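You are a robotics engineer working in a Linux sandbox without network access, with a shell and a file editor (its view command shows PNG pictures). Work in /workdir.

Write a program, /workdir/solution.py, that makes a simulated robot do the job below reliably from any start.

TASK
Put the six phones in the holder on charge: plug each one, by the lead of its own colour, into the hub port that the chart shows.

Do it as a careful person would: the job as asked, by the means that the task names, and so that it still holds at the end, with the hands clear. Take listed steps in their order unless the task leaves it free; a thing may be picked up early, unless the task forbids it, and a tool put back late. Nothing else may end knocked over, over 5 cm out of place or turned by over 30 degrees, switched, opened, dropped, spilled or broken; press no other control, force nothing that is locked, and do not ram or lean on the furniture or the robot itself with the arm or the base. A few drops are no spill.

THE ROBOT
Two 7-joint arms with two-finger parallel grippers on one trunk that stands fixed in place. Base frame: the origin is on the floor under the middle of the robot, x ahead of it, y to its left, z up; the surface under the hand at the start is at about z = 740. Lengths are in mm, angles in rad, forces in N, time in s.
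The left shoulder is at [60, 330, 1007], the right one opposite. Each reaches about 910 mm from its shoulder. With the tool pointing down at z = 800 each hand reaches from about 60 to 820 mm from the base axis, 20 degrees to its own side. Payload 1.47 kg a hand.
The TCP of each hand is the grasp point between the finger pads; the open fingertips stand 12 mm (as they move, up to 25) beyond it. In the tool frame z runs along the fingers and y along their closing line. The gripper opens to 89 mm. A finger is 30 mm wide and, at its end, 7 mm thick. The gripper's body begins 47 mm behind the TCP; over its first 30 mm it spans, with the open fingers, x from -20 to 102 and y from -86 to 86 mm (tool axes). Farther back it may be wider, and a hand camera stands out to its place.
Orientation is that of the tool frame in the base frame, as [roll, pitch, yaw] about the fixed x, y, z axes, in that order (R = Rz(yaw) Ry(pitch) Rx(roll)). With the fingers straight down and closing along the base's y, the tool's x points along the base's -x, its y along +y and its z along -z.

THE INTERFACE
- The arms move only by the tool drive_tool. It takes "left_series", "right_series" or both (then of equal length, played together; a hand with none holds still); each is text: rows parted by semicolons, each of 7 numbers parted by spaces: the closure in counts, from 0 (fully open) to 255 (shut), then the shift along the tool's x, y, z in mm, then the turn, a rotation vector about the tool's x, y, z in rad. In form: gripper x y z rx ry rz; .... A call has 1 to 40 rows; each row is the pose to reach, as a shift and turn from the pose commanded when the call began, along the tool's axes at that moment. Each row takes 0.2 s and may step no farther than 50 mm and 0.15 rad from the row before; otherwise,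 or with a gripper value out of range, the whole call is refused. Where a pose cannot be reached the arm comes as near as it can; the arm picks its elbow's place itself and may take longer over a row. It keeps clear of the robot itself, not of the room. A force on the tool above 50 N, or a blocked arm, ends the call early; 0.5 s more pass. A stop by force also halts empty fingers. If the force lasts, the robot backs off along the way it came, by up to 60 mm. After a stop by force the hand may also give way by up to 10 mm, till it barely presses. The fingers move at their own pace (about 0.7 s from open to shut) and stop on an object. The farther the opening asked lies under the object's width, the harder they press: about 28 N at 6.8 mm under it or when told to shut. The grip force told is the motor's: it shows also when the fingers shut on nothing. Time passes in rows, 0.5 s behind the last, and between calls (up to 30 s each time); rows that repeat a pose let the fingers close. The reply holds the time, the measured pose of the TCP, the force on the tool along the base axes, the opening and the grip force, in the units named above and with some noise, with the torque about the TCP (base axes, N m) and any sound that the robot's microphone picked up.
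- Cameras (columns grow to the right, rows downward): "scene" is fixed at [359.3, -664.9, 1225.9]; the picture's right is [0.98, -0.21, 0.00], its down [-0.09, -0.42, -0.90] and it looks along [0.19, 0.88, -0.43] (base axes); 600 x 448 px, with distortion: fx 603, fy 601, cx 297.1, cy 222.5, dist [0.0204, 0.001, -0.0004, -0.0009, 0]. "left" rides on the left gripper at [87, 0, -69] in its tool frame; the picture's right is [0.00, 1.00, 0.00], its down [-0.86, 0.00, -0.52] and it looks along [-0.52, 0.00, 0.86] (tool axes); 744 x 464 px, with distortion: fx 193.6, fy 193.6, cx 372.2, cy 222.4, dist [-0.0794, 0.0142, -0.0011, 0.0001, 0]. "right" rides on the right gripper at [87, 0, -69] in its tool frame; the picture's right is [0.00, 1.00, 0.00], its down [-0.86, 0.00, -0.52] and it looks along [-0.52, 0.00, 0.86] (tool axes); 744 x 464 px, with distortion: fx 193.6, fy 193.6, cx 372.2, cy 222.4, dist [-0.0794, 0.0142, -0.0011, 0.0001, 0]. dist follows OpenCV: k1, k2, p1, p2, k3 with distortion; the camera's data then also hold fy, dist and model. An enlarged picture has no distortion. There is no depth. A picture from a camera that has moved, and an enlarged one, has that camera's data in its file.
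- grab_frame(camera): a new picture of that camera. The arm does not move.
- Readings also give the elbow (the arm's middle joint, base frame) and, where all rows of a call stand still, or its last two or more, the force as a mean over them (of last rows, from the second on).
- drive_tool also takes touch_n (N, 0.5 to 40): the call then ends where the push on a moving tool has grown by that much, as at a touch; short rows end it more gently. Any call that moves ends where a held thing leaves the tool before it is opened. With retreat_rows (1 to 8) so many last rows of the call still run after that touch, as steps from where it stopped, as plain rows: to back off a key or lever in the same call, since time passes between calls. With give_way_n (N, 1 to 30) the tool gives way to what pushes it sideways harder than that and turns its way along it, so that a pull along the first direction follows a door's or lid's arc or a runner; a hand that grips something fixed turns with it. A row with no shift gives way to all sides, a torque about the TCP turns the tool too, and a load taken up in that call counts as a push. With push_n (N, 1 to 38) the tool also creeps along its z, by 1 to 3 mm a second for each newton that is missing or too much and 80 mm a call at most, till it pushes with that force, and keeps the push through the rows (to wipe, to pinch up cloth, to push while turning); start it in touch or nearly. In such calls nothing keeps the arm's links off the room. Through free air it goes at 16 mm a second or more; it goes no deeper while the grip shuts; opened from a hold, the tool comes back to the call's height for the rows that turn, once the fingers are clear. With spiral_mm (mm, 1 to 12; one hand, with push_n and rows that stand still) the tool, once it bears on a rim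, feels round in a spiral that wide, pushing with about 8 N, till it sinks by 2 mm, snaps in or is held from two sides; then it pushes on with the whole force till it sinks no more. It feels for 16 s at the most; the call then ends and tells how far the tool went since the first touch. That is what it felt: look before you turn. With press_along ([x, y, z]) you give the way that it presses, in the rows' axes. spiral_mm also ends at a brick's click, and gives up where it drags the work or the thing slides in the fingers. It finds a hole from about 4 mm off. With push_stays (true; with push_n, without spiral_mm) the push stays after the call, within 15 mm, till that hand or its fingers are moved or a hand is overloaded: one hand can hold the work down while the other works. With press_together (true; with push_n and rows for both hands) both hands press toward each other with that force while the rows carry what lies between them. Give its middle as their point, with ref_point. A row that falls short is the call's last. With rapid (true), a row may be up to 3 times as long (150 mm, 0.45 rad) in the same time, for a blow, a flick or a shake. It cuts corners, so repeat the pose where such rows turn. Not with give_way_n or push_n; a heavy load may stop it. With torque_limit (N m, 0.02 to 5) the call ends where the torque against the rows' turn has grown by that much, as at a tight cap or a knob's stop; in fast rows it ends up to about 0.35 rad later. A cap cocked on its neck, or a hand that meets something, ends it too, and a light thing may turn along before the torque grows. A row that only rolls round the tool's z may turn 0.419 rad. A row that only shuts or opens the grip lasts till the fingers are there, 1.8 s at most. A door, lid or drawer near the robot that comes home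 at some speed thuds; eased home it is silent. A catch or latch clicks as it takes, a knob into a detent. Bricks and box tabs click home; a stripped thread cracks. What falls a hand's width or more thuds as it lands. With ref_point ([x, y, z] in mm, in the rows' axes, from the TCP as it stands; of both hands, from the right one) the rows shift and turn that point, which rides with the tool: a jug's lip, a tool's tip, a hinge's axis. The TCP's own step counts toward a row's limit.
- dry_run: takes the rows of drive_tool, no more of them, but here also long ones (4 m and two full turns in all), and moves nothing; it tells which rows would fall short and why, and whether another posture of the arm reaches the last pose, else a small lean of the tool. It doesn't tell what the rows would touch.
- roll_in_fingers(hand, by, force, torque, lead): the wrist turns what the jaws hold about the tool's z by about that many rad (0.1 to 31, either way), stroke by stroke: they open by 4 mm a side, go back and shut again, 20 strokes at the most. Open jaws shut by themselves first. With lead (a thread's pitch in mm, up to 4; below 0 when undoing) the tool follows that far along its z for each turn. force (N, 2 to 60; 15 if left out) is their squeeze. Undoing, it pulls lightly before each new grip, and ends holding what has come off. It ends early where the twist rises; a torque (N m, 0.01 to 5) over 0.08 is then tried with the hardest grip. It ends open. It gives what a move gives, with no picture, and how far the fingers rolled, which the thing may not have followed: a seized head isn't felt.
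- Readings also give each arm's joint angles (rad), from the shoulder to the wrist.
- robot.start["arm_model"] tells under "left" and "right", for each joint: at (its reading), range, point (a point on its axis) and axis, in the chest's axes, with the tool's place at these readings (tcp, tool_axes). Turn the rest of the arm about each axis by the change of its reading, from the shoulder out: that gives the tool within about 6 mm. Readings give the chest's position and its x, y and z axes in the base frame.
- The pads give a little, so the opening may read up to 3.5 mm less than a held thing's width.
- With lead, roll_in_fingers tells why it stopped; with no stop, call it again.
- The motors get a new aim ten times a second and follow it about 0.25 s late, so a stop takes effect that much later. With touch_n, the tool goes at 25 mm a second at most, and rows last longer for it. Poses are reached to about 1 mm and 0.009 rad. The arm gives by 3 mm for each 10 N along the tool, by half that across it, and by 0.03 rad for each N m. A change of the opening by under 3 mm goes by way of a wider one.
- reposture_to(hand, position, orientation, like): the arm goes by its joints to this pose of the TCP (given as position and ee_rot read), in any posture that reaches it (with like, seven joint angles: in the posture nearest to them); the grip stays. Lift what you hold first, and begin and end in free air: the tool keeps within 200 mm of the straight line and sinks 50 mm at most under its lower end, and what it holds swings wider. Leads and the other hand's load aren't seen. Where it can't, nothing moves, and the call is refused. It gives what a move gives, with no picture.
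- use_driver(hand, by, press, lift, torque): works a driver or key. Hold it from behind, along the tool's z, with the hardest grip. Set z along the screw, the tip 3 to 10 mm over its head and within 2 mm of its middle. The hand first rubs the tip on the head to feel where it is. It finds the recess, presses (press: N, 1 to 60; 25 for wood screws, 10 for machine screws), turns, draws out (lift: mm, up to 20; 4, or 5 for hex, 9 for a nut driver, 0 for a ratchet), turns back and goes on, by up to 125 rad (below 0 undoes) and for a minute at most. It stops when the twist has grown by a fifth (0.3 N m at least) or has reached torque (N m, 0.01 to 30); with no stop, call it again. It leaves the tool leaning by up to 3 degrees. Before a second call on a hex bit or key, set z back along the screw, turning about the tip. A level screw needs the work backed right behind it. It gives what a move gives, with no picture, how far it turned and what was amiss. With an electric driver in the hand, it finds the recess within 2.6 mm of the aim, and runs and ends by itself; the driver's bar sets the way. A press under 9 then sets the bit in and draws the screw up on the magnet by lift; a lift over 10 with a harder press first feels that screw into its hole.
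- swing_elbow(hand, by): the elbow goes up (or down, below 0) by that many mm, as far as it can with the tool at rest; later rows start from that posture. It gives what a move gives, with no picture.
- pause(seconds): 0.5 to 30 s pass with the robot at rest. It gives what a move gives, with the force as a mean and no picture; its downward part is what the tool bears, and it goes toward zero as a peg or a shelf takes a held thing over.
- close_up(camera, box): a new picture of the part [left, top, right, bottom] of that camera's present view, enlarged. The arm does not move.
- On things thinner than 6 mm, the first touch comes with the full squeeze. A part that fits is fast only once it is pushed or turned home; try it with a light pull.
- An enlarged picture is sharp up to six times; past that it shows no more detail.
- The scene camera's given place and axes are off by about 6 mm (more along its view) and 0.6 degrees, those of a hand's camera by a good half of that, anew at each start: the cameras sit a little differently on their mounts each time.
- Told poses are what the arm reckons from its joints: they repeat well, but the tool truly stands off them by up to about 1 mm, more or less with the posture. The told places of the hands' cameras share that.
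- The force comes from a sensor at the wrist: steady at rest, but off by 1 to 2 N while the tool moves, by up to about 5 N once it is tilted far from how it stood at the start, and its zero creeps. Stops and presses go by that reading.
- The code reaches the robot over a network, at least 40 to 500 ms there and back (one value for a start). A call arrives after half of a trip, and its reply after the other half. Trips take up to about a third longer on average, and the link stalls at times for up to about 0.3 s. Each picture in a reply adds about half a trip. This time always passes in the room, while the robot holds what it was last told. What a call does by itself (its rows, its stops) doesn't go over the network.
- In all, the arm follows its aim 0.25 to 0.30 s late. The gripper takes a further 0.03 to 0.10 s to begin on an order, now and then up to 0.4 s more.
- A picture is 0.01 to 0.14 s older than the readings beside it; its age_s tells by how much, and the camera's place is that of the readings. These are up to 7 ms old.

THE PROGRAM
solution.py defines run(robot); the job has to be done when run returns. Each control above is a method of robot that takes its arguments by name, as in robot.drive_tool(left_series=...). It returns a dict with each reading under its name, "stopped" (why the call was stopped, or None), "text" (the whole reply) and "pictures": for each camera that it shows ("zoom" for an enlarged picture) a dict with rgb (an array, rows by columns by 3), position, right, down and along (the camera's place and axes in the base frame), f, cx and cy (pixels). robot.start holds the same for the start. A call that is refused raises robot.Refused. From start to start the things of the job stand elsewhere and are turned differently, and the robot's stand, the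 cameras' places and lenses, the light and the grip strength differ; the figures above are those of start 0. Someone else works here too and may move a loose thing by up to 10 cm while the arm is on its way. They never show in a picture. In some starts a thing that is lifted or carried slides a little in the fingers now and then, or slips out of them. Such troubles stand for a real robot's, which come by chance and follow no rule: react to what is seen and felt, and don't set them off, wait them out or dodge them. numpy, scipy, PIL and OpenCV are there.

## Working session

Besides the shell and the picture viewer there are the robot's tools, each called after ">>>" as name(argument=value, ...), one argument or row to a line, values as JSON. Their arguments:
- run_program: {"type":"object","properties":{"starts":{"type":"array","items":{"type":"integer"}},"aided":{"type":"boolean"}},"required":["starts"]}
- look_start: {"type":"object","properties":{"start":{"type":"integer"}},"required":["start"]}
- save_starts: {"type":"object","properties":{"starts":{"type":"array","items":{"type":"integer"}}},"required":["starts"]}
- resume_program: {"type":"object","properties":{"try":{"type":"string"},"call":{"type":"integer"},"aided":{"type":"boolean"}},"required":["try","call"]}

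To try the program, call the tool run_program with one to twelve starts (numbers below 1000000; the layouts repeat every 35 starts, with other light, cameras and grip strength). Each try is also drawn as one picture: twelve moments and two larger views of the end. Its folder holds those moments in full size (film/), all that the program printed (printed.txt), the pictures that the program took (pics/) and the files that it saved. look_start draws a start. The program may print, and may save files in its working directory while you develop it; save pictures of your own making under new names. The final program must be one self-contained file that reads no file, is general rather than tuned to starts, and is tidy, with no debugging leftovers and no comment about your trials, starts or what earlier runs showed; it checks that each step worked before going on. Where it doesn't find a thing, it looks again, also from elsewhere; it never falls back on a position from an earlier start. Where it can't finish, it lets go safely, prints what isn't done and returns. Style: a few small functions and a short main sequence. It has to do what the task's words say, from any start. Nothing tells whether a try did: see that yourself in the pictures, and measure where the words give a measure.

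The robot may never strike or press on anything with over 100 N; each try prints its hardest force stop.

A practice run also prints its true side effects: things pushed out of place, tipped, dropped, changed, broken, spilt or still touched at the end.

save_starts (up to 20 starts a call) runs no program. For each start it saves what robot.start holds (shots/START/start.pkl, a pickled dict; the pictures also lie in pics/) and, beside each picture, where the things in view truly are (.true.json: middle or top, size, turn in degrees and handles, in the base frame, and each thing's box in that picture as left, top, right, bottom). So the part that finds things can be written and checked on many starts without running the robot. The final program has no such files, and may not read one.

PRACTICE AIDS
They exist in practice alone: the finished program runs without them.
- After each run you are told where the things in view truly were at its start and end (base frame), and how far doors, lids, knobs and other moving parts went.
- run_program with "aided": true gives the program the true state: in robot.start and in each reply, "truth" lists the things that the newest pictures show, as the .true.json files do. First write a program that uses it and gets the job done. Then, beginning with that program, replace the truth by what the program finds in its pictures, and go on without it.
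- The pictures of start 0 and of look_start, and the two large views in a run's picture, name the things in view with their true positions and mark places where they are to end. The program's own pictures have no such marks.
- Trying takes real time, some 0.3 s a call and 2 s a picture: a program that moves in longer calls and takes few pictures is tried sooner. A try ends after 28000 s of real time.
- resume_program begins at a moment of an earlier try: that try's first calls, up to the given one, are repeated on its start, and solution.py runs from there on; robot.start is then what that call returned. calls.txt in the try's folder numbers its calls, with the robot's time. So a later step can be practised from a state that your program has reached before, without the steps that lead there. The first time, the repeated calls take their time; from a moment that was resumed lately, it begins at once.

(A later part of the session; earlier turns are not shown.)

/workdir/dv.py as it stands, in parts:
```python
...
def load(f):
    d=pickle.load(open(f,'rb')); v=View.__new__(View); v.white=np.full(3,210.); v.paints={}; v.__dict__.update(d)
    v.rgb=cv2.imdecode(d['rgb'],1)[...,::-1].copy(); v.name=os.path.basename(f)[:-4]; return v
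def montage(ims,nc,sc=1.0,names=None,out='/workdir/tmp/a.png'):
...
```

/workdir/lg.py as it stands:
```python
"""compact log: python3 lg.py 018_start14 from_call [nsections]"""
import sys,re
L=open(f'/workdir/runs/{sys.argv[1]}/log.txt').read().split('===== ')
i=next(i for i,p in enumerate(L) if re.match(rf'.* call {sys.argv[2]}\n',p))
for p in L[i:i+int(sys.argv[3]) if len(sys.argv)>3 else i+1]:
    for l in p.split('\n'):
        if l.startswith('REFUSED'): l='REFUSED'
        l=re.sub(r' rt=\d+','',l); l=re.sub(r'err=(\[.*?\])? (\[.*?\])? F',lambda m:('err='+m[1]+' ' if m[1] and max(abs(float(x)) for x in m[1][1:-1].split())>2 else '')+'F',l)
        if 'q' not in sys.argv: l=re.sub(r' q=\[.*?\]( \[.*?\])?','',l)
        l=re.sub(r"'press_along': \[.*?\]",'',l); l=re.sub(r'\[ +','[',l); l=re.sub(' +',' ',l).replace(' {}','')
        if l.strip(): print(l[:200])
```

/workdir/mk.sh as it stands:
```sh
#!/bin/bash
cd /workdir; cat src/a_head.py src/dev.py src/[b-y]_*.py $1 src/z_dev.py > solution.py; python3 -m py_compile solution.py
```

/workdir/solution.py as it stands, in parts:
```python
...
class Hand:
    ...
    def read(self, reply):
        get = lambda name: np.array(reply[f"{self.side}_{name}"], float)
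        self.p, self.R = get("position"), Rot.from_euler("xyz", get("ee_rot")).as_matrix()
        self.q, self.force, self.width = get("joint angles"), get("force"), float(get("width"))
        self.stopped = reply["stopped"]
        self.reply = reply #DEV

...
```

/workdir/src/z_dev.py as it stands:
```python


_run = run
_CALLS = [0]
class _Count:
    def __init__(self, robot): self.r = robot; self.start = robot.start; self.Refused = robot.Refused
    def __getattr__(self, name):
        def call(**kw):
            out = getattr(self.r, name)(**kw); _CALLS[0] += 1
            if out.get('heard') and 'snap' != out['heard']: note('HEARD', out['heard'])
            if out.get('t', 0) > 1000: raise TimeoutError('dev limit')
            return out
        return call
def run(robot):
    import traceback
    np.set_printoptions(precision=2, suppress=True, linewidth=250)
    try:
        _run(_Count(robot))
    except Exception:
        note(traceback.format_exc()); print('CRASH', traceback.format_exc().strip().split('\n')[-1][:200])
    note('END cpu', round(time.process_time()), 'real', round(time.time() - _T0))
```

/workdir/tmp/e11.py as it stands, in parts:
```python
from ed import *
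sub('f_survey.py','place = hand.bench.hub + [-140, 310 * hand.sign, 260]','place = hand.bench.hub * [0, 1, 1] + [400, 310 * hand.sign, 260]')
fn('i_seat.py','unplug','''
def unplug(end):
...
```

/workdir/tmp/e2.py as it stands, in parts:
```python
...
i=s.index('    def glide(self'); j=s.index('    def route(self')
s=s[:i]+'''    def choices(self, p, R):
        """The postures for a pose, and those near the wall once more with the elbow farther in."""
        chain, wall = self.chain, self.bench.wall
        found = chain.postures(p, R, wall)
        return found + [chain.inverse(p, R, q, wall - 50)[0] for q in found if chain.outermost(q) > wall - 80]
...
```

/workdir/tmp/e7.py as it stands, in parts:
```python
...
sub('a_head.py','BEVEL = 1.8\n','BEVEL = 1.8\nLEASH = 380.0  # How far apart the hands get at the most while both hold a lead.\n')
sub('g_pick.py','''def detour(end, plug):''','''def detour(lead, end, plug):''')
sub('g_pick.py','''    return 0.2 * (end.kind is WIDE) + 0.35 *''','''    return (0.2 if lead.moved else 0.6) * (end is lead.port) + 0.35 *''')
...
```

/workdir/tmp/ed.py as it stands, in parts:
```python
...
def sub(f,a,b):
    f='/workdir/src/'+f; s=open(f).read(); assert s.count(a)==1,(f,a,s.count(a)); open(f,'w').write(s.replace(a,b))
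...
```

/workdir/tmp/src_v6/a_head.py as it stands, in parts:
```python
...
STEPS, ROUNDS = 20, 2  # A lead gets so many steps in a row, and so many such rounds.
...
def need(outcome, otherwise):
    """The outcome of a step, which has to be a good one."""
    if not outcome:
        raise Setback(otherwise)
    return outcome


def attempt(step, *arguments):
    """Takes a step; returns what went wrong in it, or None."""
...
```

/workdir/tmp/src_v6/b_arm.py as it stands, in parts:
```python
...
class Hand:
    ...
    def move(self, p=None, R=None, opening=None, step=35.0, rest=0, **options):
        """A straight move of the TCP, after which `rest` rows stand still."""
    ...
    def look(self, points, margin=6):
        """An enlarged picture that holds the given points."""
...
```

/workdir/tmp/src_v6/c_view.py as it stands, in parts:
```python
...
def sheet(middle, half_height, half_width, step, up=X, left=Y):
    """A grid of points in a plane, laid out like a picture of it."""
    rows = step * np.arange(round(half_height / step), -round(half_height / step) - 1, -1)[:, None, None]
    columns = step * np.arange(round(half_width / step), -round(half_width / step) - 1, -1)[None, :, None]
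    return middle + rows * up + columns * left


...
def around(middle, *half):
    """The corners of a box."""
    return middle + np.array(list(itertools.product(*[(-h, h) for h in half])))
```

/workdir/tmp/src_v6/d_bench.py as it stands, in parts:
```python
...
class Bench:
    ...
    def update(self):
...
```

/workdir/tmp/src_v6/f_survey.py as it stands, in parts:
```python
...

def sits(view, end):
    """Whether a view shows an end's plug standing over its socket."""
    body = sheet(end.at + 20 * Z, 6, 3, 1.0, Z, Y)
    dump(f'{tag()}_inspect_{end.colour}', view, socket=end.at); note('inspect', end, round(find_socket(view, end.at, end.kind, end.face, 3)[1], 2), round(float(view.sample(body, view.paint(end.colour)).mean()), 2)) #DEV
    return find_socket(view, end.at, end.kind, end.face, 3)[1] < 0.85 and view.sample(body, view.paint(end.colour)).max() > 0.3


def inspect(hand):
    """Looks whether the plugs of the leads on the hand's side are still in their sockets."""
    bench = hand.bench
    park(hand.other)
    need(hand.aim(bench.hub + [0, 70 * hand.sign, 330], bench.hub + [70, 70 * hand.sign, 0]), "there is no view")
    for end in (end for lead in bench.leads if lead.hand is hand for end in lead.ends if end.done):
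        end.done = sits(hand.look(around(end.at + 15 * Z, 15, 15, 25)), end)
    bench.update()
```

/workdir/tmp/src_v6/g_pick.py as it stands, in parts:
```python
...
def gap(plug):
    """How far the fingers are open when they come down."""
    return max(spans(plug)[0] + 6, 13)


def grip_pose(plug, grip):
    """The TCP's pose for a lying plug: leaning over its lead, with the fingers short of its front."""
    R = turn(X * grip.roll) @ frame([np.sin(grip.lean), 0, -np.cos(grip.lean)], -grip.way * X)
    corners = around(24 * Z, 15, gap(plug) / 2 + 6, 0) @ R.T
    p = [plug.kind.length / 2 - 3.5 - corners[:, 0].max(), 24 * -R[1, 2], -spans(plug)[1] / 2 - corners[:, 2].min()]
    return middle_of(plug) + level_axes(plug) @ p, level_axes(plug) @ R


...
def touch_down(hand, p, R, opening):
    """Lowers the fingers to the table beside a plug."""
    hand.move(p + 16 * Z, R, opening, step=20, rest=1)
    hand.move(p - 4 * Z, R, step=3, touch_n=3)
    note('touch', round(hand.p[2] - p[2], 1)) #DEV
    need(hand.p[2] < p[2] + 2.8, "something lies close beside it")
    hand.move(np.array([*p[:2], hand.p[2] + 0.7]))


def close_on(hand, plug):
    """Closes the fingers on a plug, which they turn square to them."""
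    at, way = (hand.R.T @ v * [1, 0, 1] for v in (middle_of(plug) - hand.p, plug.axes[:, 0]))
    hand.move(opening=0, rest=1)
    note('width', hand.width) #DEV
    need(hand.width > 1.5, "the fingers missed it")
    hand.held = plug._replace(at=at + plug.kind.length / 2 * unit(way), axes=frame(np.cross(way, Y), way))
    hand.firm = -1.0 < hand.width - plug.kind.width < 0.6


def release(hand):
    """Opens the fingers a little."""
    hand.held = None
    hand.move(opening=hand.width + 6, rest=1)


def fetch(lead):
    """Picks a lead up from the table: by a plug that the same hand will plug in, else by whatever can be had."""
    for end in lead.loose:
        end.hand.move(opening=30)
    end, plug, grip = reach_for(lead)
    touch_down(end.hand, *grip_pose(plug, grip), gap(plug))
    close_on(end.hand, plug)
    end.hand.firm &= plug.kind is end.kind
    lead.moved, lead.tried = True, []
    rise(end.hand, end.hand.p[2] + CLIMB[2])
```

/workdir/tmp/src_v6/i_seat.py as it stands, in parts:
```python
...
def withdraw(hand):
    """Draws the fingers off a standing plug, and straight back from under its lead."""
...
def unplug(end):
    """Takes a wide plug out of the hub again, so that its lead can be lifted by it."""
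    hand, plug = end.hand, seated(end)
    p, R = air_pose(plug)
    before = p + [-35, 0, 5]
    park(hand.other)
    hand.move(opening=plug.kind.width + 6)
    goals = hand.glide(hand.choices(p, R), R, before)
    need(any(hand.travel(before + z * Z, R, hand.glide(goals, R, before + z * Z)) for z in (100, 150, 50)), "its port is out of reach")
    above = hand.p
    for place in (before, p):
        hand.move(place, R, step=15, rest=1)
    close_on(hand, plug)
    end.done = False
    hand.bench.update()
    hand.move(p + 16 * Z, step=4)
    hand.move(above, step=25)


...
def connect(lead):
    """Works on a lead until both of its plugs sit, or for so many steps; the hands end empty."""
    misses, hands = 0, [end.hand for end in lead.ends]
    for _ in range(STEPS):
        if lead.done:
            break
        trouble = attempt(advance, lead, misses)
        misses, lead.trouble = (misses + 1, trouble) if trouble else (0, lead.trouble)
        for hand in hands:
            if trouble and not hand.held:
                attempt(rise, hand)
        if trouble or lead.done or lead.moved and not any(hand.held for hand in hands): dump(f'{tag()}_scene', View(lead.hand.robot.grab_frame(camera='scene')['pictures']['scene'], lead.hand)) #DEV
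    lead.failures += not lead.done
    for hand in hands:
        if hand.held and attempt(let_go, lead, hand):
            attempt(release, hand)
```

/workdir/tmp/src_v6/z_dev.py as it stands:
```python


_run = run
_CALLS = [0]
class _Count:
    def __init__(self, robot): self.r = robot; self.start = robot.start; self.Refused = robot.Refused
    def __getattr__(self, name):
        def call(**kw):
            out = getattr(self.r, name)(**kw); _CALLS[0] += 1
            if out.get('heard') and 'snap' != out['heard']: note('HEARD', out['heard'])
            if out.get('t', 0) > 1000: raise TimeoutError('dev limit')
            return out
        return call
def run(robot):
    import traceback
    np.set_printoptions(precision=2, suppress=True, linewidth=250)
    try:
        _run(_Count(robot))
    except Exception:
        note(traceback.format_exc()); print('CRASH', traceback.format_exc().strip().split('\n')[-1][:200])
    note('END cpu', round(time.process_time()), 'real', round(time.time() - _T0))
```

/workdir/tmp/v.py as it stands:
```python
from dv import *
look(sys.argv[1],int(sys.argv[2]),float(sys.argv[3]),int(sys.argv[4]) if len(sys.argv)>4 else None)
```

View /workdir/tmp/a.png

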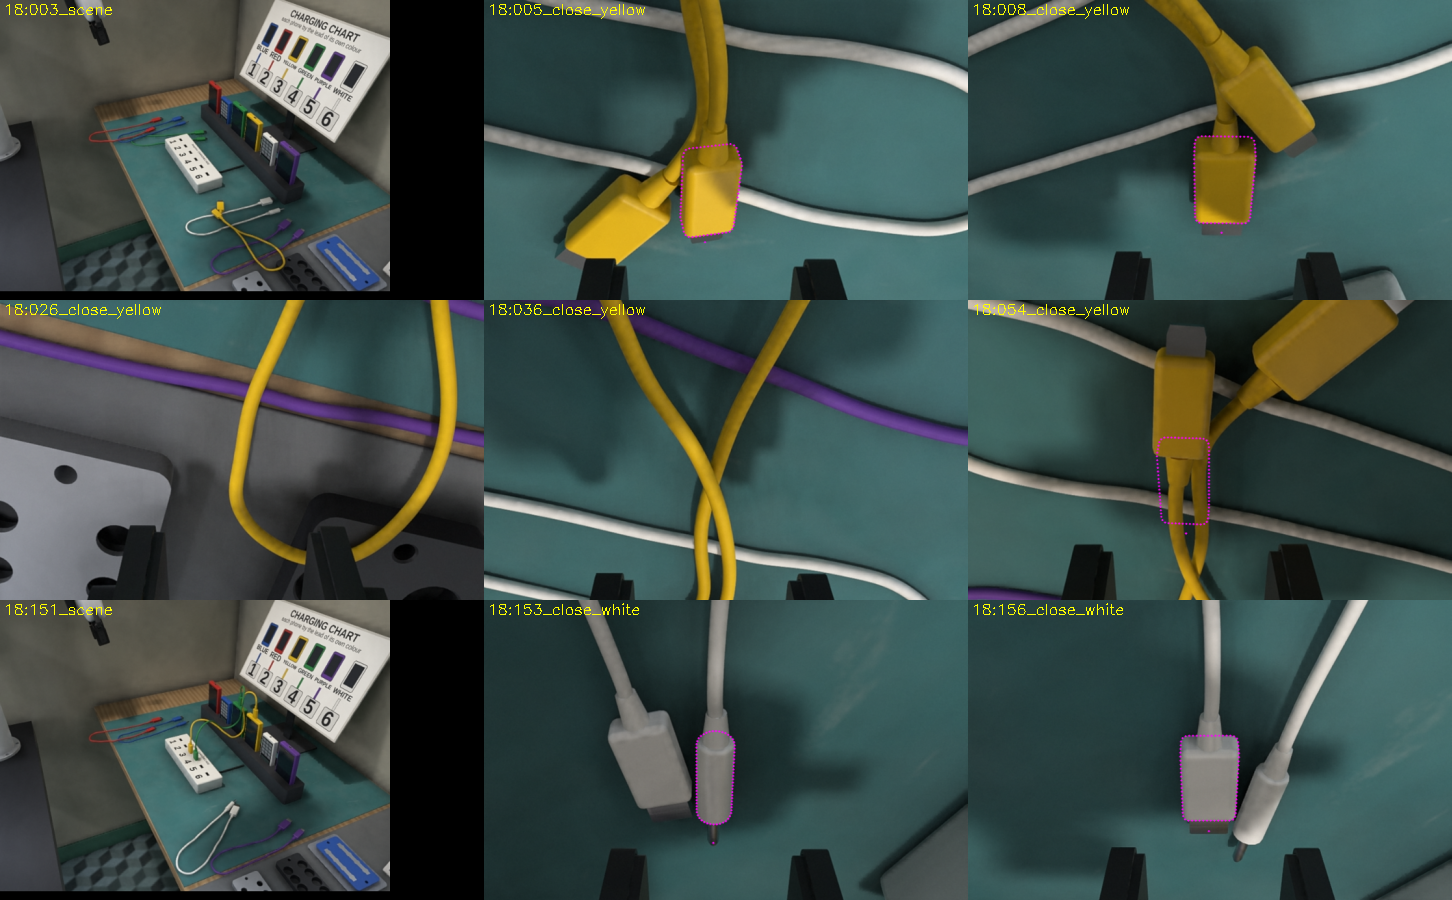

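```bash
cd /workdir; export PYTHONPATH=$PYTHONPATH:/workdir:/workdir/tmp; python3 tmp/v.py "022_start10/041* 022_start10/043* 022_start10/046* 022_start10/047* 022_start10/055* 022_start10/069* 022_start10/073* 022_start10/074* 022_start10/082*" 3 0.7;  python3 lg.py 022_start10 510 3 | cut -c1-200 | tail -42
```

```text
 move r t=927.1 p=[532.4 116.2 801.1] F=[-7.7 -2.9 23.1] w=16.0 {'push_n': 24, } heard: snap
SNAPPED
TRUE [544.0, 115.0, 788.0] yaw 88.0 tilt 1 z [765.0, 811.0]
 move r t=929.2 p=[532.4 116.1 801.1] F=[1.6 2.4 0.6] w=21.6 
 move r t=930.5 p=[532.7 114.2 802. ] err=[0.3 -1.9 -15.1] F=[1.6 2.4 0.5] w=21.6 
 move r t=932.3 p=[472.4 113.3 832.3] F=[1.8 2.5 0.8] w=21.6 
NOTRAVEL left [443.09 320.02 924.5 ] [0. -1. 0. -0.97 0. 0.24 -0.24 -0. -0.97] 0
DROP
HEARD thud
 move l t=933.8 p=[572.8 239.5 1109.9] F=[0.6 0.7 0.7] w=15.6 heard: thud
all inspect 0 933.8 call 531
 move r t=935.3 p=[472.8 113.3 915.1] F=[1.4 2.5 0.6] w=21.6 
 repo r t=937.9 p=[438.5 -84.7 974.9] F=[1.1 1.4 0.7] w=21.6 
 repo r t=940.1 p=[400. -280.2 1033.9] F=[0.4 0. -0.1] w=21.6 
 repo l t=942.4 p=[553.7 143.6 1026. ] F=[0.1 0.7 0.9] w=15.6 
 repo l t=943.9 p=[526.8 99.8 993.3] F=[0.5 0.7 0.8] w=15.6 
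inspect the blue lead's plug for the hub 0.67 1.0
 repo l t=946.2 p=[399.9 340.4 1034.8] F=[0.3 0.8 1.3] w=15.6 
 repo r t=948.5 p=[487.7 -120.3 1006.8] F=[0.9 0.6 0.5] w=21.6 
 repo r t=949.9 p=[527.1 -40.7 993.3] F=[1.1 0.9 0.4] w=21.6 
inspect the yellow lead's plug for the hub 0.61 1.0
inspect the yellow lead's plug for the phone 0.0 1.0
red fetch 0 949.9 call 542
 move r t=951.7 p=[527.1 -40.8 993.2] F=[1.3 0.7 0.6] w=29.6 
 move l t=952.8 p=[400.2 339.9 1034.8] F=[0.3 0.8 0.7] w=29.6 
 repo r t=955.1 p=[444.4 -201.5 1020.2] F=[0.7 0.3 0.4] w=29.6 
 repo r t=956.6 p=[399.9 -280.4 1034.5] F=[0.4 0. 0.1] w=29.6 
 repo l t=959.4 p=[531.3 190.9 945.6] F=[0. 0.7 0.9] w=29.6 
search 40 160 ['red flat [538.1 309.3 744.4] yaw=-27 dip=-3 roll=2 s=0.78', 'red wide [552.6 342.4 744.3] yaw=-28 dip=-4 roll=-2 s=0.74']
 repo l t=963.7 p=[503.6 136.7 926.2] F=[0.1 0.8 0.7] w=29.6 
 repo l t=967.0 p=[534. 274.8 910.1] F=[0.3 1. 1.3] w=29.6 
 repo l t=968.9 p=[517.4 319.7 916.5] F=[0. 0.8 0.9] w=29.6 
grip left flat Grip(way=1, lean=0.21, roll=0)
 move l t=970.4 p=[516.7 319.8 810. ] F=[0. 1. 1.2] w=29.6 
close red flat [539.7 308.9 743.9] yaw=-25 dip=1 roll=-0 s=0.79 moved [1.6 -0.4 -0.4] TRUE [527.0, 315.0, 744.0] yaw -116.0 tilt 90 z [740.0, 748.0] err [0. -0.1 0.2]
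 move l t=972.2 p=[519. 318.4 783.2] F=[-0.1 1. 1.2] w=18.8 
 move l t=974.4 p=[518.9 319.4 767.5] err=[0.1 0.5 4.8] F=[0.1 1. 0.9] w=18.8 {'touch_n': 3} stopped in row 7 (left hand): the force on the tool changed by as much as was asked; the commanded pose now
touch 0.8
 move l t=975.4 p=[518.6 318.3 768.7] F=[0.2 0.9 0.9] w=18.8 
 move l t=976.7 p=[518.5 318.3 768.6] F=[0. 1. 1.] w=13.2 
width 13.2
 move l t=978.9 p=[517.9 319.2 918.1] F=[0.1 1.2 0.7] w=13.2 
```

View /workdir/tmp/a.png

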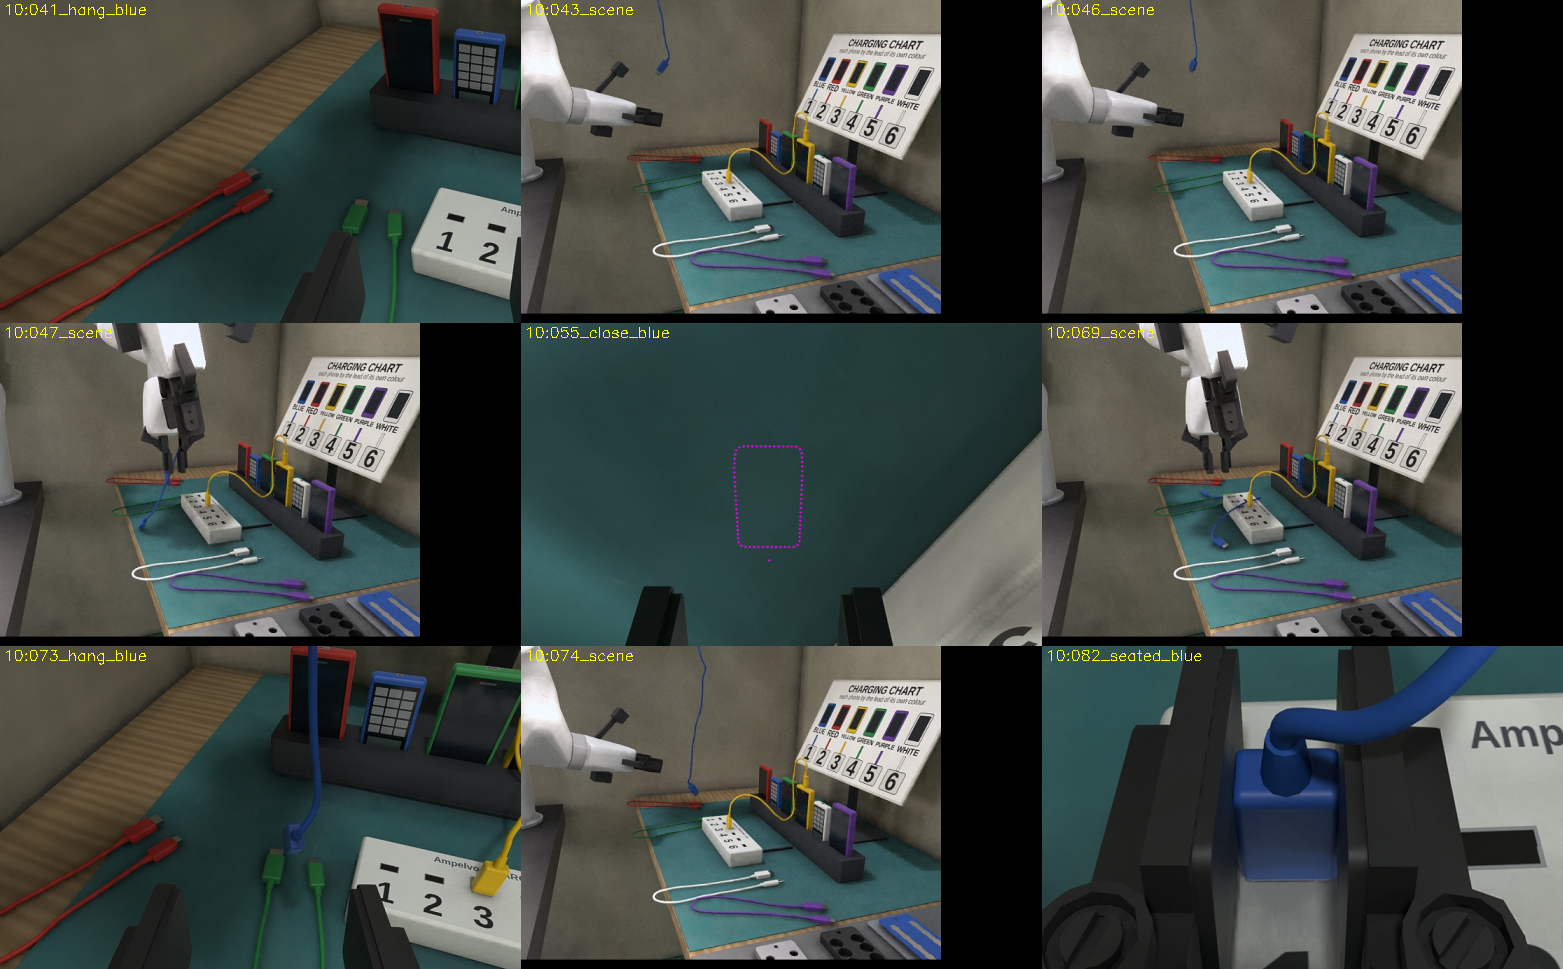

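```bash
cd /workdir; export PYTHONPATH=$PYTHONPATH:/workdir:/workdir/tmp; cat dv.py | head -60; ls runs | tr '\n' ' ' | tail -c 900
```

```text
import pickle, glob, sys, os, numpy as np, cv2, importlib.util
sys.path.insert(0,'/workdir')
src=''.join(open(f).read() for f in ['/workdir/src/a_head.py','/workdir/src/dev.py']+sorted(glob.glob('/workdir/src/[b-y]_*.py')))
os.path.exists('/workdir/tmp/lib.py') and open('/workdir/tmp/lib.py').read()==src or open('/workdir/tmp/lib.py','w').write(src)
sys.path.insert(0,'/workdir/tmp')
from lib import *
import lib
np.set_printoptions(precision=2,suppress=True,linewidth=170)
def load(f):
    d=pickle.load(open(f,'rb')); v=View.__new__(View); v.white=np.full(3,210.); v.paints={}; v.__dict__.update(d)
    v.rgb=cv2.imdecode(d['rgb'],1)[...,::-1].copy(); v.name=os.path.basename(f)[:-4]; return v
def montage(ims,nc,sc=1.0,names=None,out='/workdir/tmp/a.png'):
    H=max(i.shape[0] for i in ims); W=max(i.shape[1] for i in ims); t=[]
    for k,i in enumerate(ims):
        if i.ndim==2: i=np.dstack([i]*3)
        c=np.zeros((H,W,3),np.uint8); c[:i.shape[0],:i.shape[1]]=i
        c=cv2.resize(c,None,fx=sc,fy=sc,interpolation=cv2.INTER_AREA if sc<1 else cv2.INTER_CUBIC)
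        if names: cv2.putText(c,str(names[k]),(3,14),0,0.5,(255,255,0),1)
        t.append(c)
    while len(t)%nc: t.append(np.zeros_like(t[0]))
    cv2.imwrite(out,np.vstack([np.hstack(t[j:j+nc]) for j in range(0,len(t),nc)])[...,::-1])
def show(files,nc,sc):
    vs=[load(f) for f in files]; montage([v.rgb for v in vs],nc,sc,[v.name for v in vs])
def calib(v,d,side):
    m,h,W=pickle.load(open('/workdir/tmp/cal.pkl','rb'))[d,side]; v.white=W; v.place(m); v.hub=h; return v
def draw(v,plug,im=None,col=(255,0,255)):
    im=v.rgb.copy() if im is None else im
    pts,_=outline(v,plug)
    for u in v.project(plug.at+np.vstack([pts,[[plug.kind.tip,0,0]]])@plug.axes.T): cv2.circle(im,tuple(np.round(u*16).astype(int)),16,col,-1,cv2.LINE_AA,4)
    return im
KINDS={k.name:k for k in (WIDE,FLAT,ROUND,CABLE)}
def P(t): return Plug(t[0],KINDS[t[1]],*t[2:])
def drawn(f):
    v=load(f); im=v.rgb.copy()
    for t in [t for t in getattr(v,"plugs",[]) if t[1]!="cable"]: draw(v,P(t),im)
    if hasattr(v,'socket'): cv2.drawMarker(im,tuple(np.round(v.project(v.socket)).astype(int)),(255,0,255),0,12)
    return im
def look(pat,nc,sc,crop=None):
    fs=sorted(f for p in pat.split() for f in glob.glob('/workdir/runs/'+p+'.pkl'))
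    montage([drawn(f)[:,crop:744-crop] if crop else drawn(f) for f in fs],nc,sc,[f.split('/')[-2].split('start')[1]+':'+os.path.basename(f)[:-4] for f in fs])
002_start1 004_start0 005_start0 006_start0 007_start0 007_start14 008_start12 008_start16 008_start2 008_start20 008_start22 008_start29 008_start4 008_start8 009_start0 010_start0 011_start0 012_start0 012_start12 012_start2 012_start8 013_start0 013_start8 014_start8 015_start0 015_start12 015_start3 015_start5 015_start7 015_start8 016_start0 016_start12 016_start14 016_start2 016_start5 016_start7 016_start8 016_start9 017_start0 017_start12 017_start14 017_start3 017_start5 017_start9 018_start0 018_start1 018_start14 018_start26 018_start3 018_start9 019_start26 020_start0 020_start1 020_start12 020_start14 020_start26 020_start3 020_start7 020_start9 021_start41 021_start45 021_start46 021_start48 021_start49 021_start61 021_start62 021_start65 022_start10 022_start11 022_start13 022_start15 022_start18 022_start27 022_start30 022_start6 
```

```bash
cd /workdir; export PYTHONPATH=$PYTHONPATH:/workdir:/workdir/tmp; cat > tmp/side.py <<'E'
from dv import *
ims=[];names=[]
for d in sorted(glob.glob('runs/02[012]_*')):
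    for f in sorted(glob.glob(d+'/*seated*.pkl')):
        v=load(f)
        if v.tool[0][2]>830: continue
        c=v.name.split('_')[-1]
        right=c in ('yellow','white','purple')
        im=v.rgb if right else v.rgb[:,::-1]
        ims.append(im); names.append(d.split('start')[1]+':'+v.name[:3]+c[0]+('R' if right else 'L'))
print(len(ims))
montage([i[:300] for i in ims],10,0.22,names)
E
python3 tmp/side.py
```

```text
100
```

View /workdir/tmp/a.png

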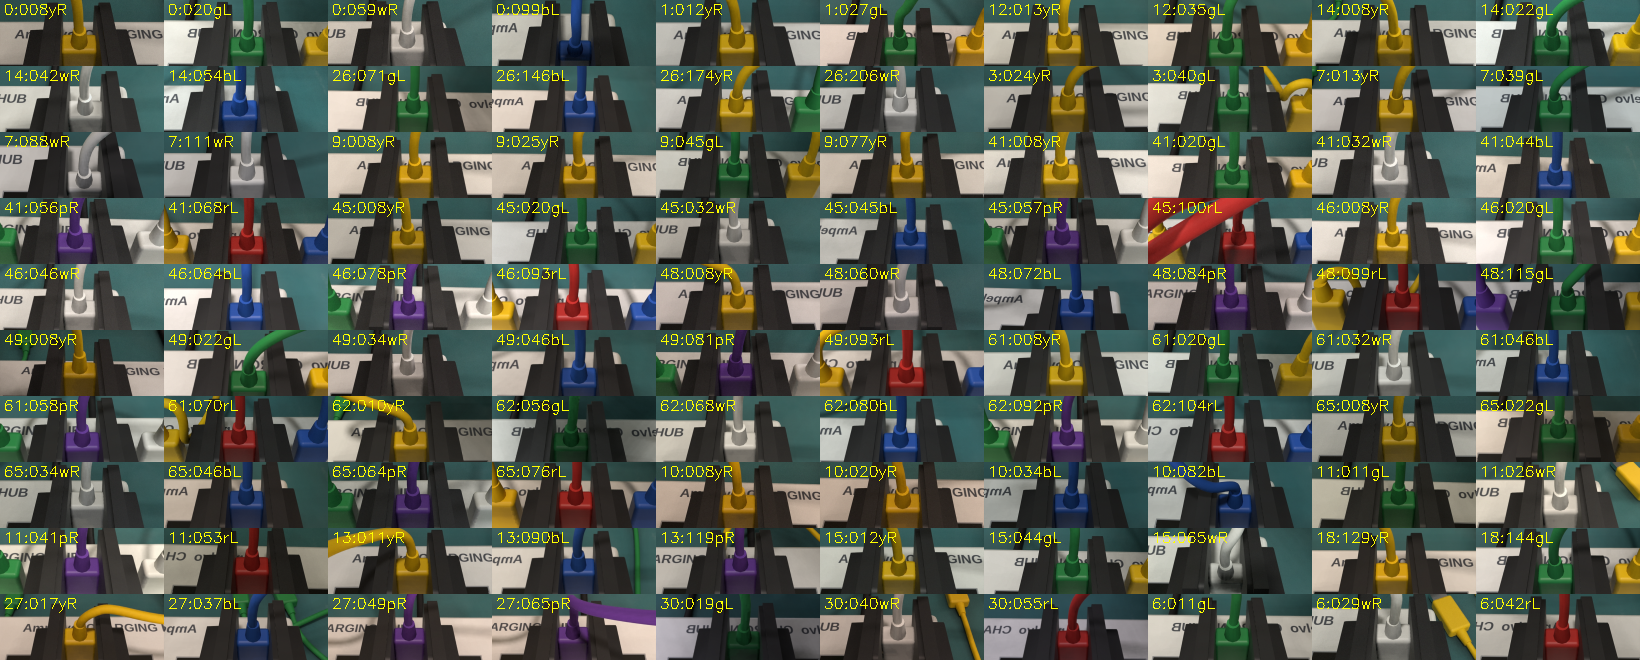

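```bash
cd /workdir; export PYTHONPATH=$PYTHONPATH:/workdir:/workdir/tmp; python3 sm.py 021 48 62 45 | cut -c1-200; grep -n "=====" runs/021_start48/log.txt | head -4;  grep -n "=====" runs/021_start62/log.txt | head -4
```

```text
## 45: snaps 12 refusals 1 END cpu 79 real 1682
    white plug_in@217 held 0.64 moved [ 1.1 -1.6 0.8] sock [1.2 0. 0. ] 0.49 sock [-1.2 0.4 0. ] 1.0 poke -0.0 rim 1.7 phone 15.8 snap | HIDDEN
    red fetch@388 srch1 flat [539.7 309. 744.7] yaw=-26 dip=1 roll=-0 s=0.80 t=40.9 | leantx4; something lies close beside it
    red fetch@400 srch1 wide [554.7 341.4 745. ] yaw=-26 dip=2 roll=0 s=0.82 t=111.4 | leantx4; something lies close beside it
    red fetch@410 srch1 flat [539.6 309. 744.7] yaw=-25 dip=1 roll=-0 s=0.81 t=41.6 | leantx4; something lies close beside it
    red fetch@420 srch5 | it lies out of sight or out of reach
    red let_go@447 
    red plug_in@489 | NOTRAVEL; it cannot be slackened
    red plug_in@490 | NOTRAVEL; it cannot be slackened
    red let_go@491 
    red plug_in@507 | NOTRAVEL; it cannot be slackened
    red plug_in@508 | NOTRAVEL; it cannot be slackened
## 48: snaps 11 refusals 4 END cpu 95 real 2183
    green plug_in@132 held 0.83 moved [ 0.1 -1.6 0.1] sock [ 4.2 -4. 0. ] 0.36 sock [4.4 1.6 0. ] 0.37 poke -4.6 rim 2.6 hub 18.0 | HIDDENx2; a plug slipped out of the fingers
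    green hand_over@159 | thud; a plug slipped out of the fingers
    green fetch@163 srch5 | it lies out of sight or out of reach
    green let_go@196 | NOTRAVEL
    green fetch@207 srch5 wide [367.2 110.8 746. ] yaw=49 dip=1 roll=-0 s=0.86 t=0.0 w=16.0
    green let_go@232 
    green fetch@243 srch1 flat [417.1 38.2 744.4] yaw=-110 dip=1 roll=0 s=0.36 | it does not lie where it seemed to
    green fetch@251 srch1 flat [417. 38.4 744.4] yaw=-110 dip=2 roll=-0 s=0.38 | it does not lie where it seemed to
    green fetch@259 srch1 cable [540. 240.3 742. ] yaw=45 dip=-0 roll=0 s=0.65 t=1.8 w=2.9 | NOTRAVELx10
    green let_go@270 
    green fetch@281 srch2 flat [430.5 272.1 746.2] yaw=-11 dip=-3 roll=1 s=0.29 | it does not lie where it seemed to
    blue plug_in@393 held 0.73 moved [ 8. -1.9 4. ] sock [-0.4 -0.6 0. ] 0.96 poke 3.1 rim 0.2 hub 6.9 | AGAIN
    red fetch@502 srch1 wide [670.7 377.4 745.8] yaw=9 dip=0 roll=-0 s=0.87 t=0.3 w=16.0 | NOTRAVELx9
    red let_go@516 
    green let_go@615 
    green plug_in@670 | Traceback
## 62: snaps 12 refusals 8 END cpu 94 real 2182
    yellow hand_over@48 hang2/2 near 0.25 [-0.02 0.04 -0.72] 0.79 w=16.0
    yellow plug_in@88 held 0.78 moved [1.2 0.4 0.8] sock [0. 0.2 0. ] 1.0 poke 2.3 rim 0.5 phone 7.6 snap | pop; thud
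    yellow fetch@121 srch3 | NOTRAVELx9; it lies out of sight or out of reach
    yellow fetch@129 srch3 | NOTRAVELx9; it lies out of sight or out of reach
    yellow unplug@137 w=15.6 | pop
    yellow let_go@148 
    yellow fetch@161 srch1 cable [446.6 157.7 742. ] yaw=150 dip=-0 roll=0 s=0.78 t=1.0 w=2.3 | NOTRAVELx9
    yellow let_go@173 | NOTRAVELx2
    yellow fetch@186 srch1 flat [ 488. -154. 743.1] yaw=-2 dip=9 roll=-3 s=0.51 t=4.1 | something lies close beside it
    yellow let_go@207 | NOTRAVEL
    yellow fetch@219 srch1 flat [467.1 -8.2 745.4] yaw=-126 dip=1 roll=4 s=0.15 | it does not lie where it seemed to
    yellow fetch@227 srch1 flat [467. -7.8 745. ] yaw=-126 dip=1 roll=4 s=0.15 | it does not lie where it seemed to
    yellow let_go@246 | NOTRAVEL
    yellow fetch@257 srch1 flat [444.4 -94.5 743.8] yaw=137 dip=1 roll=-3 s=0.85 t=4.4 | something lies close beside it
    green hand_over@288 hang3/2 near 0.25 [-0.01 0.07 0.31] 0.74 w=16.0
    yellow let_go@631 | NOTRAVEL
    yellow plug_in@669 | NOTRAVEL; it cannot be slackened
    yellow plug_in@670 | NOTRAVEL; it cannot be slackened
    yellow let_go@671 
    yellow plug_in@687 | NOTRAVEL; it cannot be slackened
    yellow plug_in@688 | NOTRAVEL; it cannot be slackened
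    yellow let_go@689 
    yellow plug_in@705 | NOTRAVEL; it cannot be slackened
    yellow plug_in@706 | NOTRAVELx2; it cannot be slackened
    all inspect@721 | Traceback
32:===== yellow fetch 0 64.8 call 33
48:===== yellow hand_over 0 89.1 call 45
65:===== yellow plug_in 0 120.8 call 63
86:===== yellow plug_in 0 147.9 call 79
35:===== yellow fetch 0 68.4 call 36
51:===== yellow hand_over 0 91.5 call 48
75:===== yellow plug_in 0 131.4 call 73
95:===== yellow plug_in 0 154.0 call 88
```

```bash
cd /workdir; export PYTHONPATH=$PYTHONPATH:/workdir:/workdir/tmp; python3 lg.py 021_start62 73 2 | cut -c1-150; ls runs/021_start62 | head -18 | tr '\n' ' '; python3 tmp/v.py "021_start62/00[5-9]* 021_start62/01[0-4]*" 4 0.55
```

```text
yellow plug_in 0 131.4 call 73
 repo r t=133.5 p=[574.7 -28. 1110.1] F=[-0.2 0.1 0. ] w=12.7 
 repo l t=136.0 p=[504.3 98.3 891.1] F=[-0.4 -0.6 -0.4] w=16.0 
 move l t=137.3 p=[535.8 97.7 891.4] F=[-0.4 -0.3 0.1] w=16.0 
held 0.81 moved [-0.1 -0.6 -0.1] TRUE [544.0, 97.0, 882.0] yaw 90.0 tilt 1 z [859.0, 905.0] err [1.8 0.7 0.6]
 move l t=139.5 p=[534.8 98.1 829.2] F=[-0.4 -0.3 0.1] w=16.0 
socket [0.4 -1.2 0. ] 0.92 
 move l t=141.0 p=[520. 96.4 814.7] F=[-0.3 -0.2 -0.1] w=16.0 
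 move l t=143.2 p=[521.9 97.3 806.7] err=[0.6 0. 10. ] F=[-0.6 -0.3 0.7] w=16.0 {'touch_n': 3} stopped in row 7 (left hand): the force on the tool cha
poke -0.0 stopped in row 7 (left hand): 
 move l t=144.4 p=[535.2 97.7 811.2] F=[-0.5 -0.3 0. ] w=16.0 
 move l t=145.9 p=[535.5 96.8 805.7] F=[0.2 0.9 1.8] w=16.0 {'touch_n': 3} 
rim 1.0 
 move l t=149.4 p=[534.9 96.7 797.4] F=[0.1 0.8 0.5] w=16.0 {'push_n': 18, , 'spiral_mm': 2.5} stopped in row 3 (left hand): it sank and bears again, 
SEAT the yellow lead's plug for the hub 9.3 snap [[-0.5, 0.2, -6.9]] it sank and bears again, or is held from two sides; the comm
SNAPPED
TRUE [544.0, 97.0, 788.0] yaw 90.0 tilt 0 z [765.0, 811.0] err [-550.1 -96.4 -776.3]
 move l t=151.1 p=[534.9 96.7 797.4] F=[-0.4 -0.4 0. ] w=21.6 
 move l t=152.2 p=[534.8 97.1 812.7] F=[-0.4 -0.4 -0.8] w=21.6 
 move l t=154.0 p=[474.9 96.8 843.6] F=[-0.4 -0.4 -0.1] w=21.6 
yellow plug_in 0 154.0 call 88
 move l t=155.4 p=[475.1 96.5 914.8] F=[-0.1 -0.1 0.2] w=21.6 
 repo l t=157.1 p=[457.7 163.1 919.5] F=[-0.2 -0.1 0.2] w=21.6 
 repo l t=159.7 p=[428.1 302.5 985. ] F=[0. -0.3 0.2] w=21.6 
 repo l t=161.8 p=[405. 391.2 1034.9] F=[0.1 0.1 0.2] w=21.6 
 repo r t=164.8 p=[608.9 4.4 1057.2] F=[0. -0.1 -0.5] w=13.3 
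 repo r t=166.3 p=[632.9 24.6 1032. ] F=[-0.4 0.3 -0.4] w=13.3 
 repo r t=167.8 p=[658.8 42.8 1006.2] F=[-0.2 0.5 -0.1] w=13.3 
 repo r t=170.0 p=[651.7 43.8 964.2] F=[-0.3 0.8 -0.1] w=13.3 
 move r t=171.4 p=[682. 43.8 963.6] F=[-0.2 0.9 0. ] w=13.3 
held 0.78 moved [1.2 0.4 0.8] TRUE [706.0, 44.0, 955.0] yaw 90.0 tilt 4 z [934.0, 976.0] err [-0.2 -0.1 -1.3]
 move r t=173.2 p=[680.3 43. 927.7] F=[-0.6 0.7 0.1] w=13.3 
socket [0. 0.2 0. ] 1.0 
 move r t=174.7 p=[680.5 32.1 912.6] F=[-0.6 0.7 0.2] w=13.3 
 move r t=177.1 p=[682.1 31.9 903. ] err=[1.4 0.4 7.7] F=[-0.7 0.6 0.7] w=13.3 {'touch_n': 3} stopped in row 8 (right hand): the force on the tool cha
poke 2.3 stopped in row 8 (right hand):
 move r t=178.2 p=[680.9 42.9 907.6] F=[-0.5 0.4 -0.4] w=13.3 
 move r t=180.4 p=[682.5 43.9 902.5] F=[-0.7 0.8 1.1] w=13.3 {'touch_n': 3} stopped in row 4 (right hand): the force on the tool changed by as much as
rim 0.5 stopped in row 4 (right hand):
 move r t=183.9 p=[681.8 43.9 895.4] F=[-1.5 0.1 1.3] w=13.3 {'push_n': 18, , 'spiral_mm': 2.5} stopped in row 3 (right hand): it sank and bears again
SEAT the yellow lead's plug for the phone 7.6 snap [[-1.3, 0.0, -6.6]] it sank and bears again, or is held from two sides; the com
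SNAPPED
TRUE [707.0, 43.0, 888.0] yaw 90.0 tilt 0 z [867.0, 909.0] err [-708.5 -43.4 -863.7]
 move r t=185.7 p=[682.8 43.6 894.8] F=[-0.6 0.5 0.2] w=19.2 
 move r t=187.0 p=[681.7 43.8 909.9] F=[-0.8 0.7 -2. ] w=19.2 
HEARD pop
 move r t=188.8 p=[622.7 43.9 941.2] F=[-0.5 0.9 -0.3] w=19.2 heard: pop
withdraw right -0.16
HEARD thud
 move r t=190.9 p=[493.7 44.1 954.8] F=[-0.4 0.8 0.4] w=19.2 heard: thud
001_search_yellow.pkl 002_close_yellow.pkl 003_hang_yellow.pkl 004_hang_yellow.pkl 005_hang_yellow.pkl 006_hang_yellow.pkl 007_near_yellow.pkl 008_held_yellow.pkl 009_socket_yellow.pkl 010_seated_yellow.pkl 011_held_yellow.pkl 012_socket_yellow.pkl 013_seated_yellow.pkl 014_scene.pkl 015_inspect_yellow.pkl 016_inspect_yellow.pkl 017_search_yellow.pkl 018_search_yellow.pkl 
```

View /workdir/tmp/a.png

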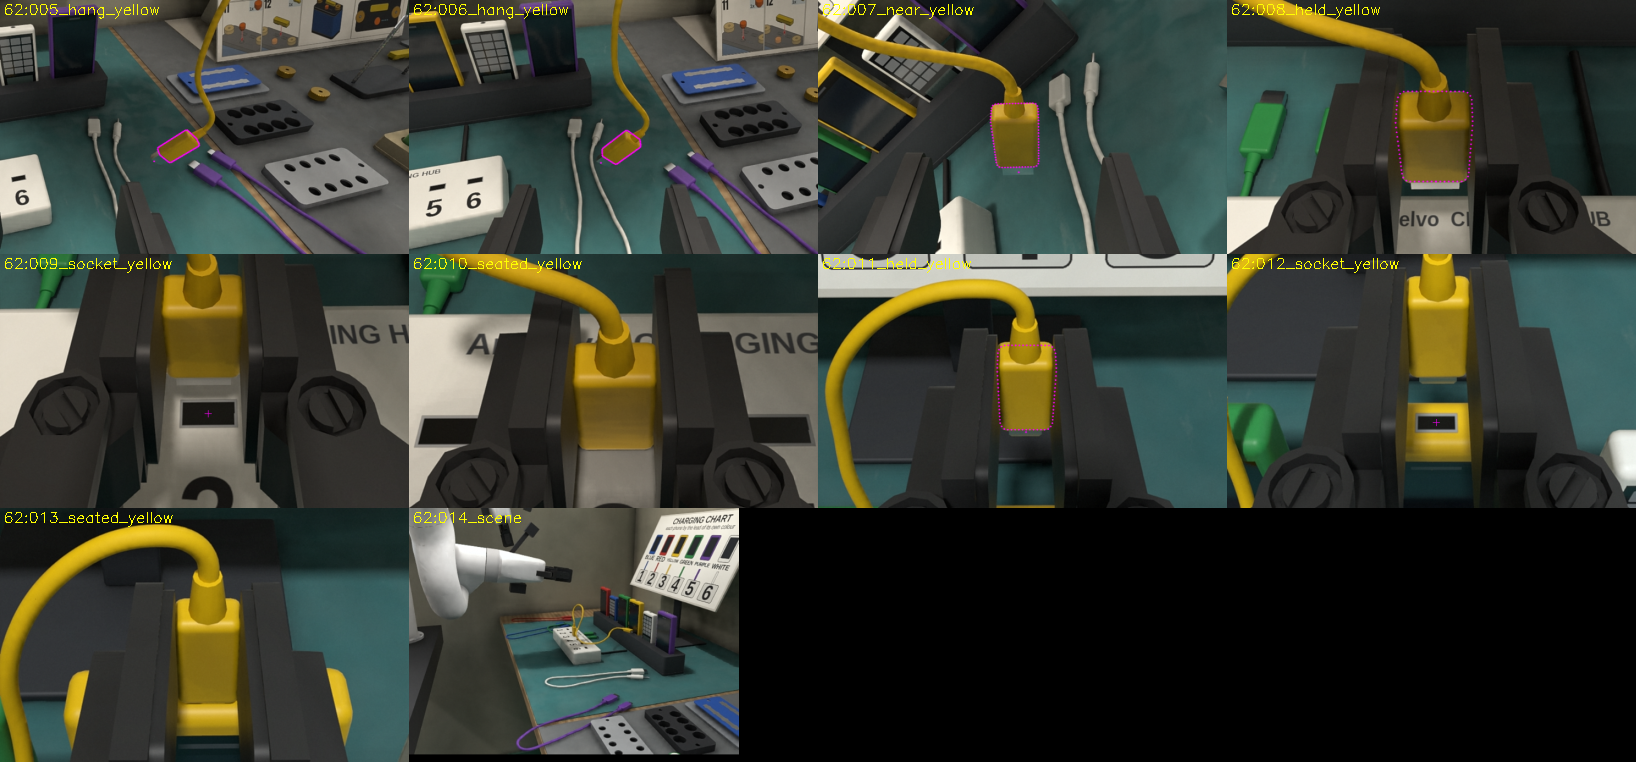

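```bash
cd /workdir; export PYTHONPATH=$PYTHONPATH:/workdir:/workdir/tmp; cat tmp/ed.py; cat > tmp/e1.py <<'E'
from ed import *
sub('i_seat.py','''    release(hand)
    withdraw(hand)
    hand.bench.update()
''','''    before = len(hand.bench.sounds)
    release(hand)
    attempt(withdraw, hand)
    end.done = "pop" not in hand.bench.sounds[before:] or sits(hand, end)
    hand.bench.update()
    need(end.done, "its plug came out again")
''')
sub('i_seat.py','''    close_on(hand, plug)
    end.done = False
    hand.bench.update()
''','''    end.done = False
    hand.bench.update()
    close_on(hand, plug)
''')
sub('i_seat.py','''    """Works on a lead until both of its plugs sit, or for so many steps; the hands end empty."""
    misses, hands = 0, [end.hand for end in lead.ends]
    for _ in range(STEPS):
        if lead.done:
''','''    """Works on a lead until both of its plugs sit, or for so many steps; the hands end empty."""
    misses, hands = 0, [end.hand for end in lead.ends]
    for step in range(2 * STEPS):
        if lead.done or step >= STEPS and not any(hand.held for hand in hands):
''')
sub('f_survey.py','''def sits(view, end):
    """Whether a view shows an end's plug standing over its socket."""
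    body = sheet(end.at + 20 * Z, 6, 3, 1.0, Z, Y)
''','''def sits(hand, end):
    """Whether a hand's camera shows an end's plug standing over its socket."""
    view, body = hand.look(around(end.at + 15 * Z, 15, 15, 25)), sheet(end.at + 20 * Z, 6, 3, 1.0, Z, Y)
''')
sub('f_survey.py','sits(hand.look(around(end.at + 15 * Z, 15, 15, 25)), end)','sits(hand, end)')
sub('g_pick.py','''    """Lowers the fingers to the table beside a plug."""''','''    """Lowers the fingers beside a plug till they touch; returns how far over the table that is."""''')
sub('g_pick.py','''    need(hand.p[2] < p[2] + 2.8, "something lies close beside it")
    hand.move(np.array([*p[:2], hand.p[2] + 0.7]))
''','''    height = hand.p[2] - p[2]
    hand.move(p + (height + 0.7) * Z)
    return height
''')
sub('g_pick.py','''    touch_down(end.hand, *grip_pose(plug, grip), gap(plug))
    close_on(end.hand, plug)
    end.hand.firm &= plug.kind is end.kind
''','''    height = touch_down(end.hand, *grip_pose(plug, grip), gap(plug))
    need(height < (5.5 if len(lead.tried) > 2 else 2.8), "something lies close beside it")
    close_on(end.hand, plug)
    end.hand.firm &= plug.kind is end.kind and height < 2.8
''')
sub('z_dev.py','> 1000','> 2400')
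E
python3 tmp/e1.py; grep -n "def plug_in" -A 18 src/i_seat.py
```

```text
import re
def sub(f,a,b):
    f='/workdir/src/'+f; s=open(f).read(); assert s.count(a)==1,(f,a,s.count(a)); open(f,'w').write(s.replace(a,b))
def fn(f,name,new):
    f='/workdir/src/'+f; s=open(f).read(); i=s.index(f'def {name}('); rest=s[i:]; k=re.search(r'\n\n\n(?=\S)|\n*\Z',rest); open(f,'w').write(s[:i]+new.strip('\n')+rest[k.start():])
129:def plug_in(lead):
130-    """Plugs in the lead's next plug, which its hand holds, and lets go of it."""
131-    end = lead.loose[0]
132-    hand = end.hand
133-    clear = lambda: make_way(lead) if hand.other.held else park(hand.other)
134-    clear()
135-    need(hand.firm and carry(end), "its socket is out of reach")
136-    clear()
137-    end.done = need(hand.firm and (seat(end, 1) or seat(end, -1)), "its plug does not go in")
138-    before = len(hand.bench.sounds)
139-    release(hand)
140-    attempt(withdraw, hand)
141-    end.done = "pop" not in hand.bench.sounds[before:] or sits(hand, end)
142-    hand.bench.update()
143-    need(end.done, "its plug came out again")
144-
145-
146-def unplug(end):
147-    """Takes a wide plug out of the hub again, so that its lead can be lifted by it."""
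```

```bash
cd /workdir; ./mk.sh; python3 -c "import ast;ast.parse(open('solution.py').read())"; grep -c inject solution.py; cp -r src tmp/src_v61
```

```text
0
```

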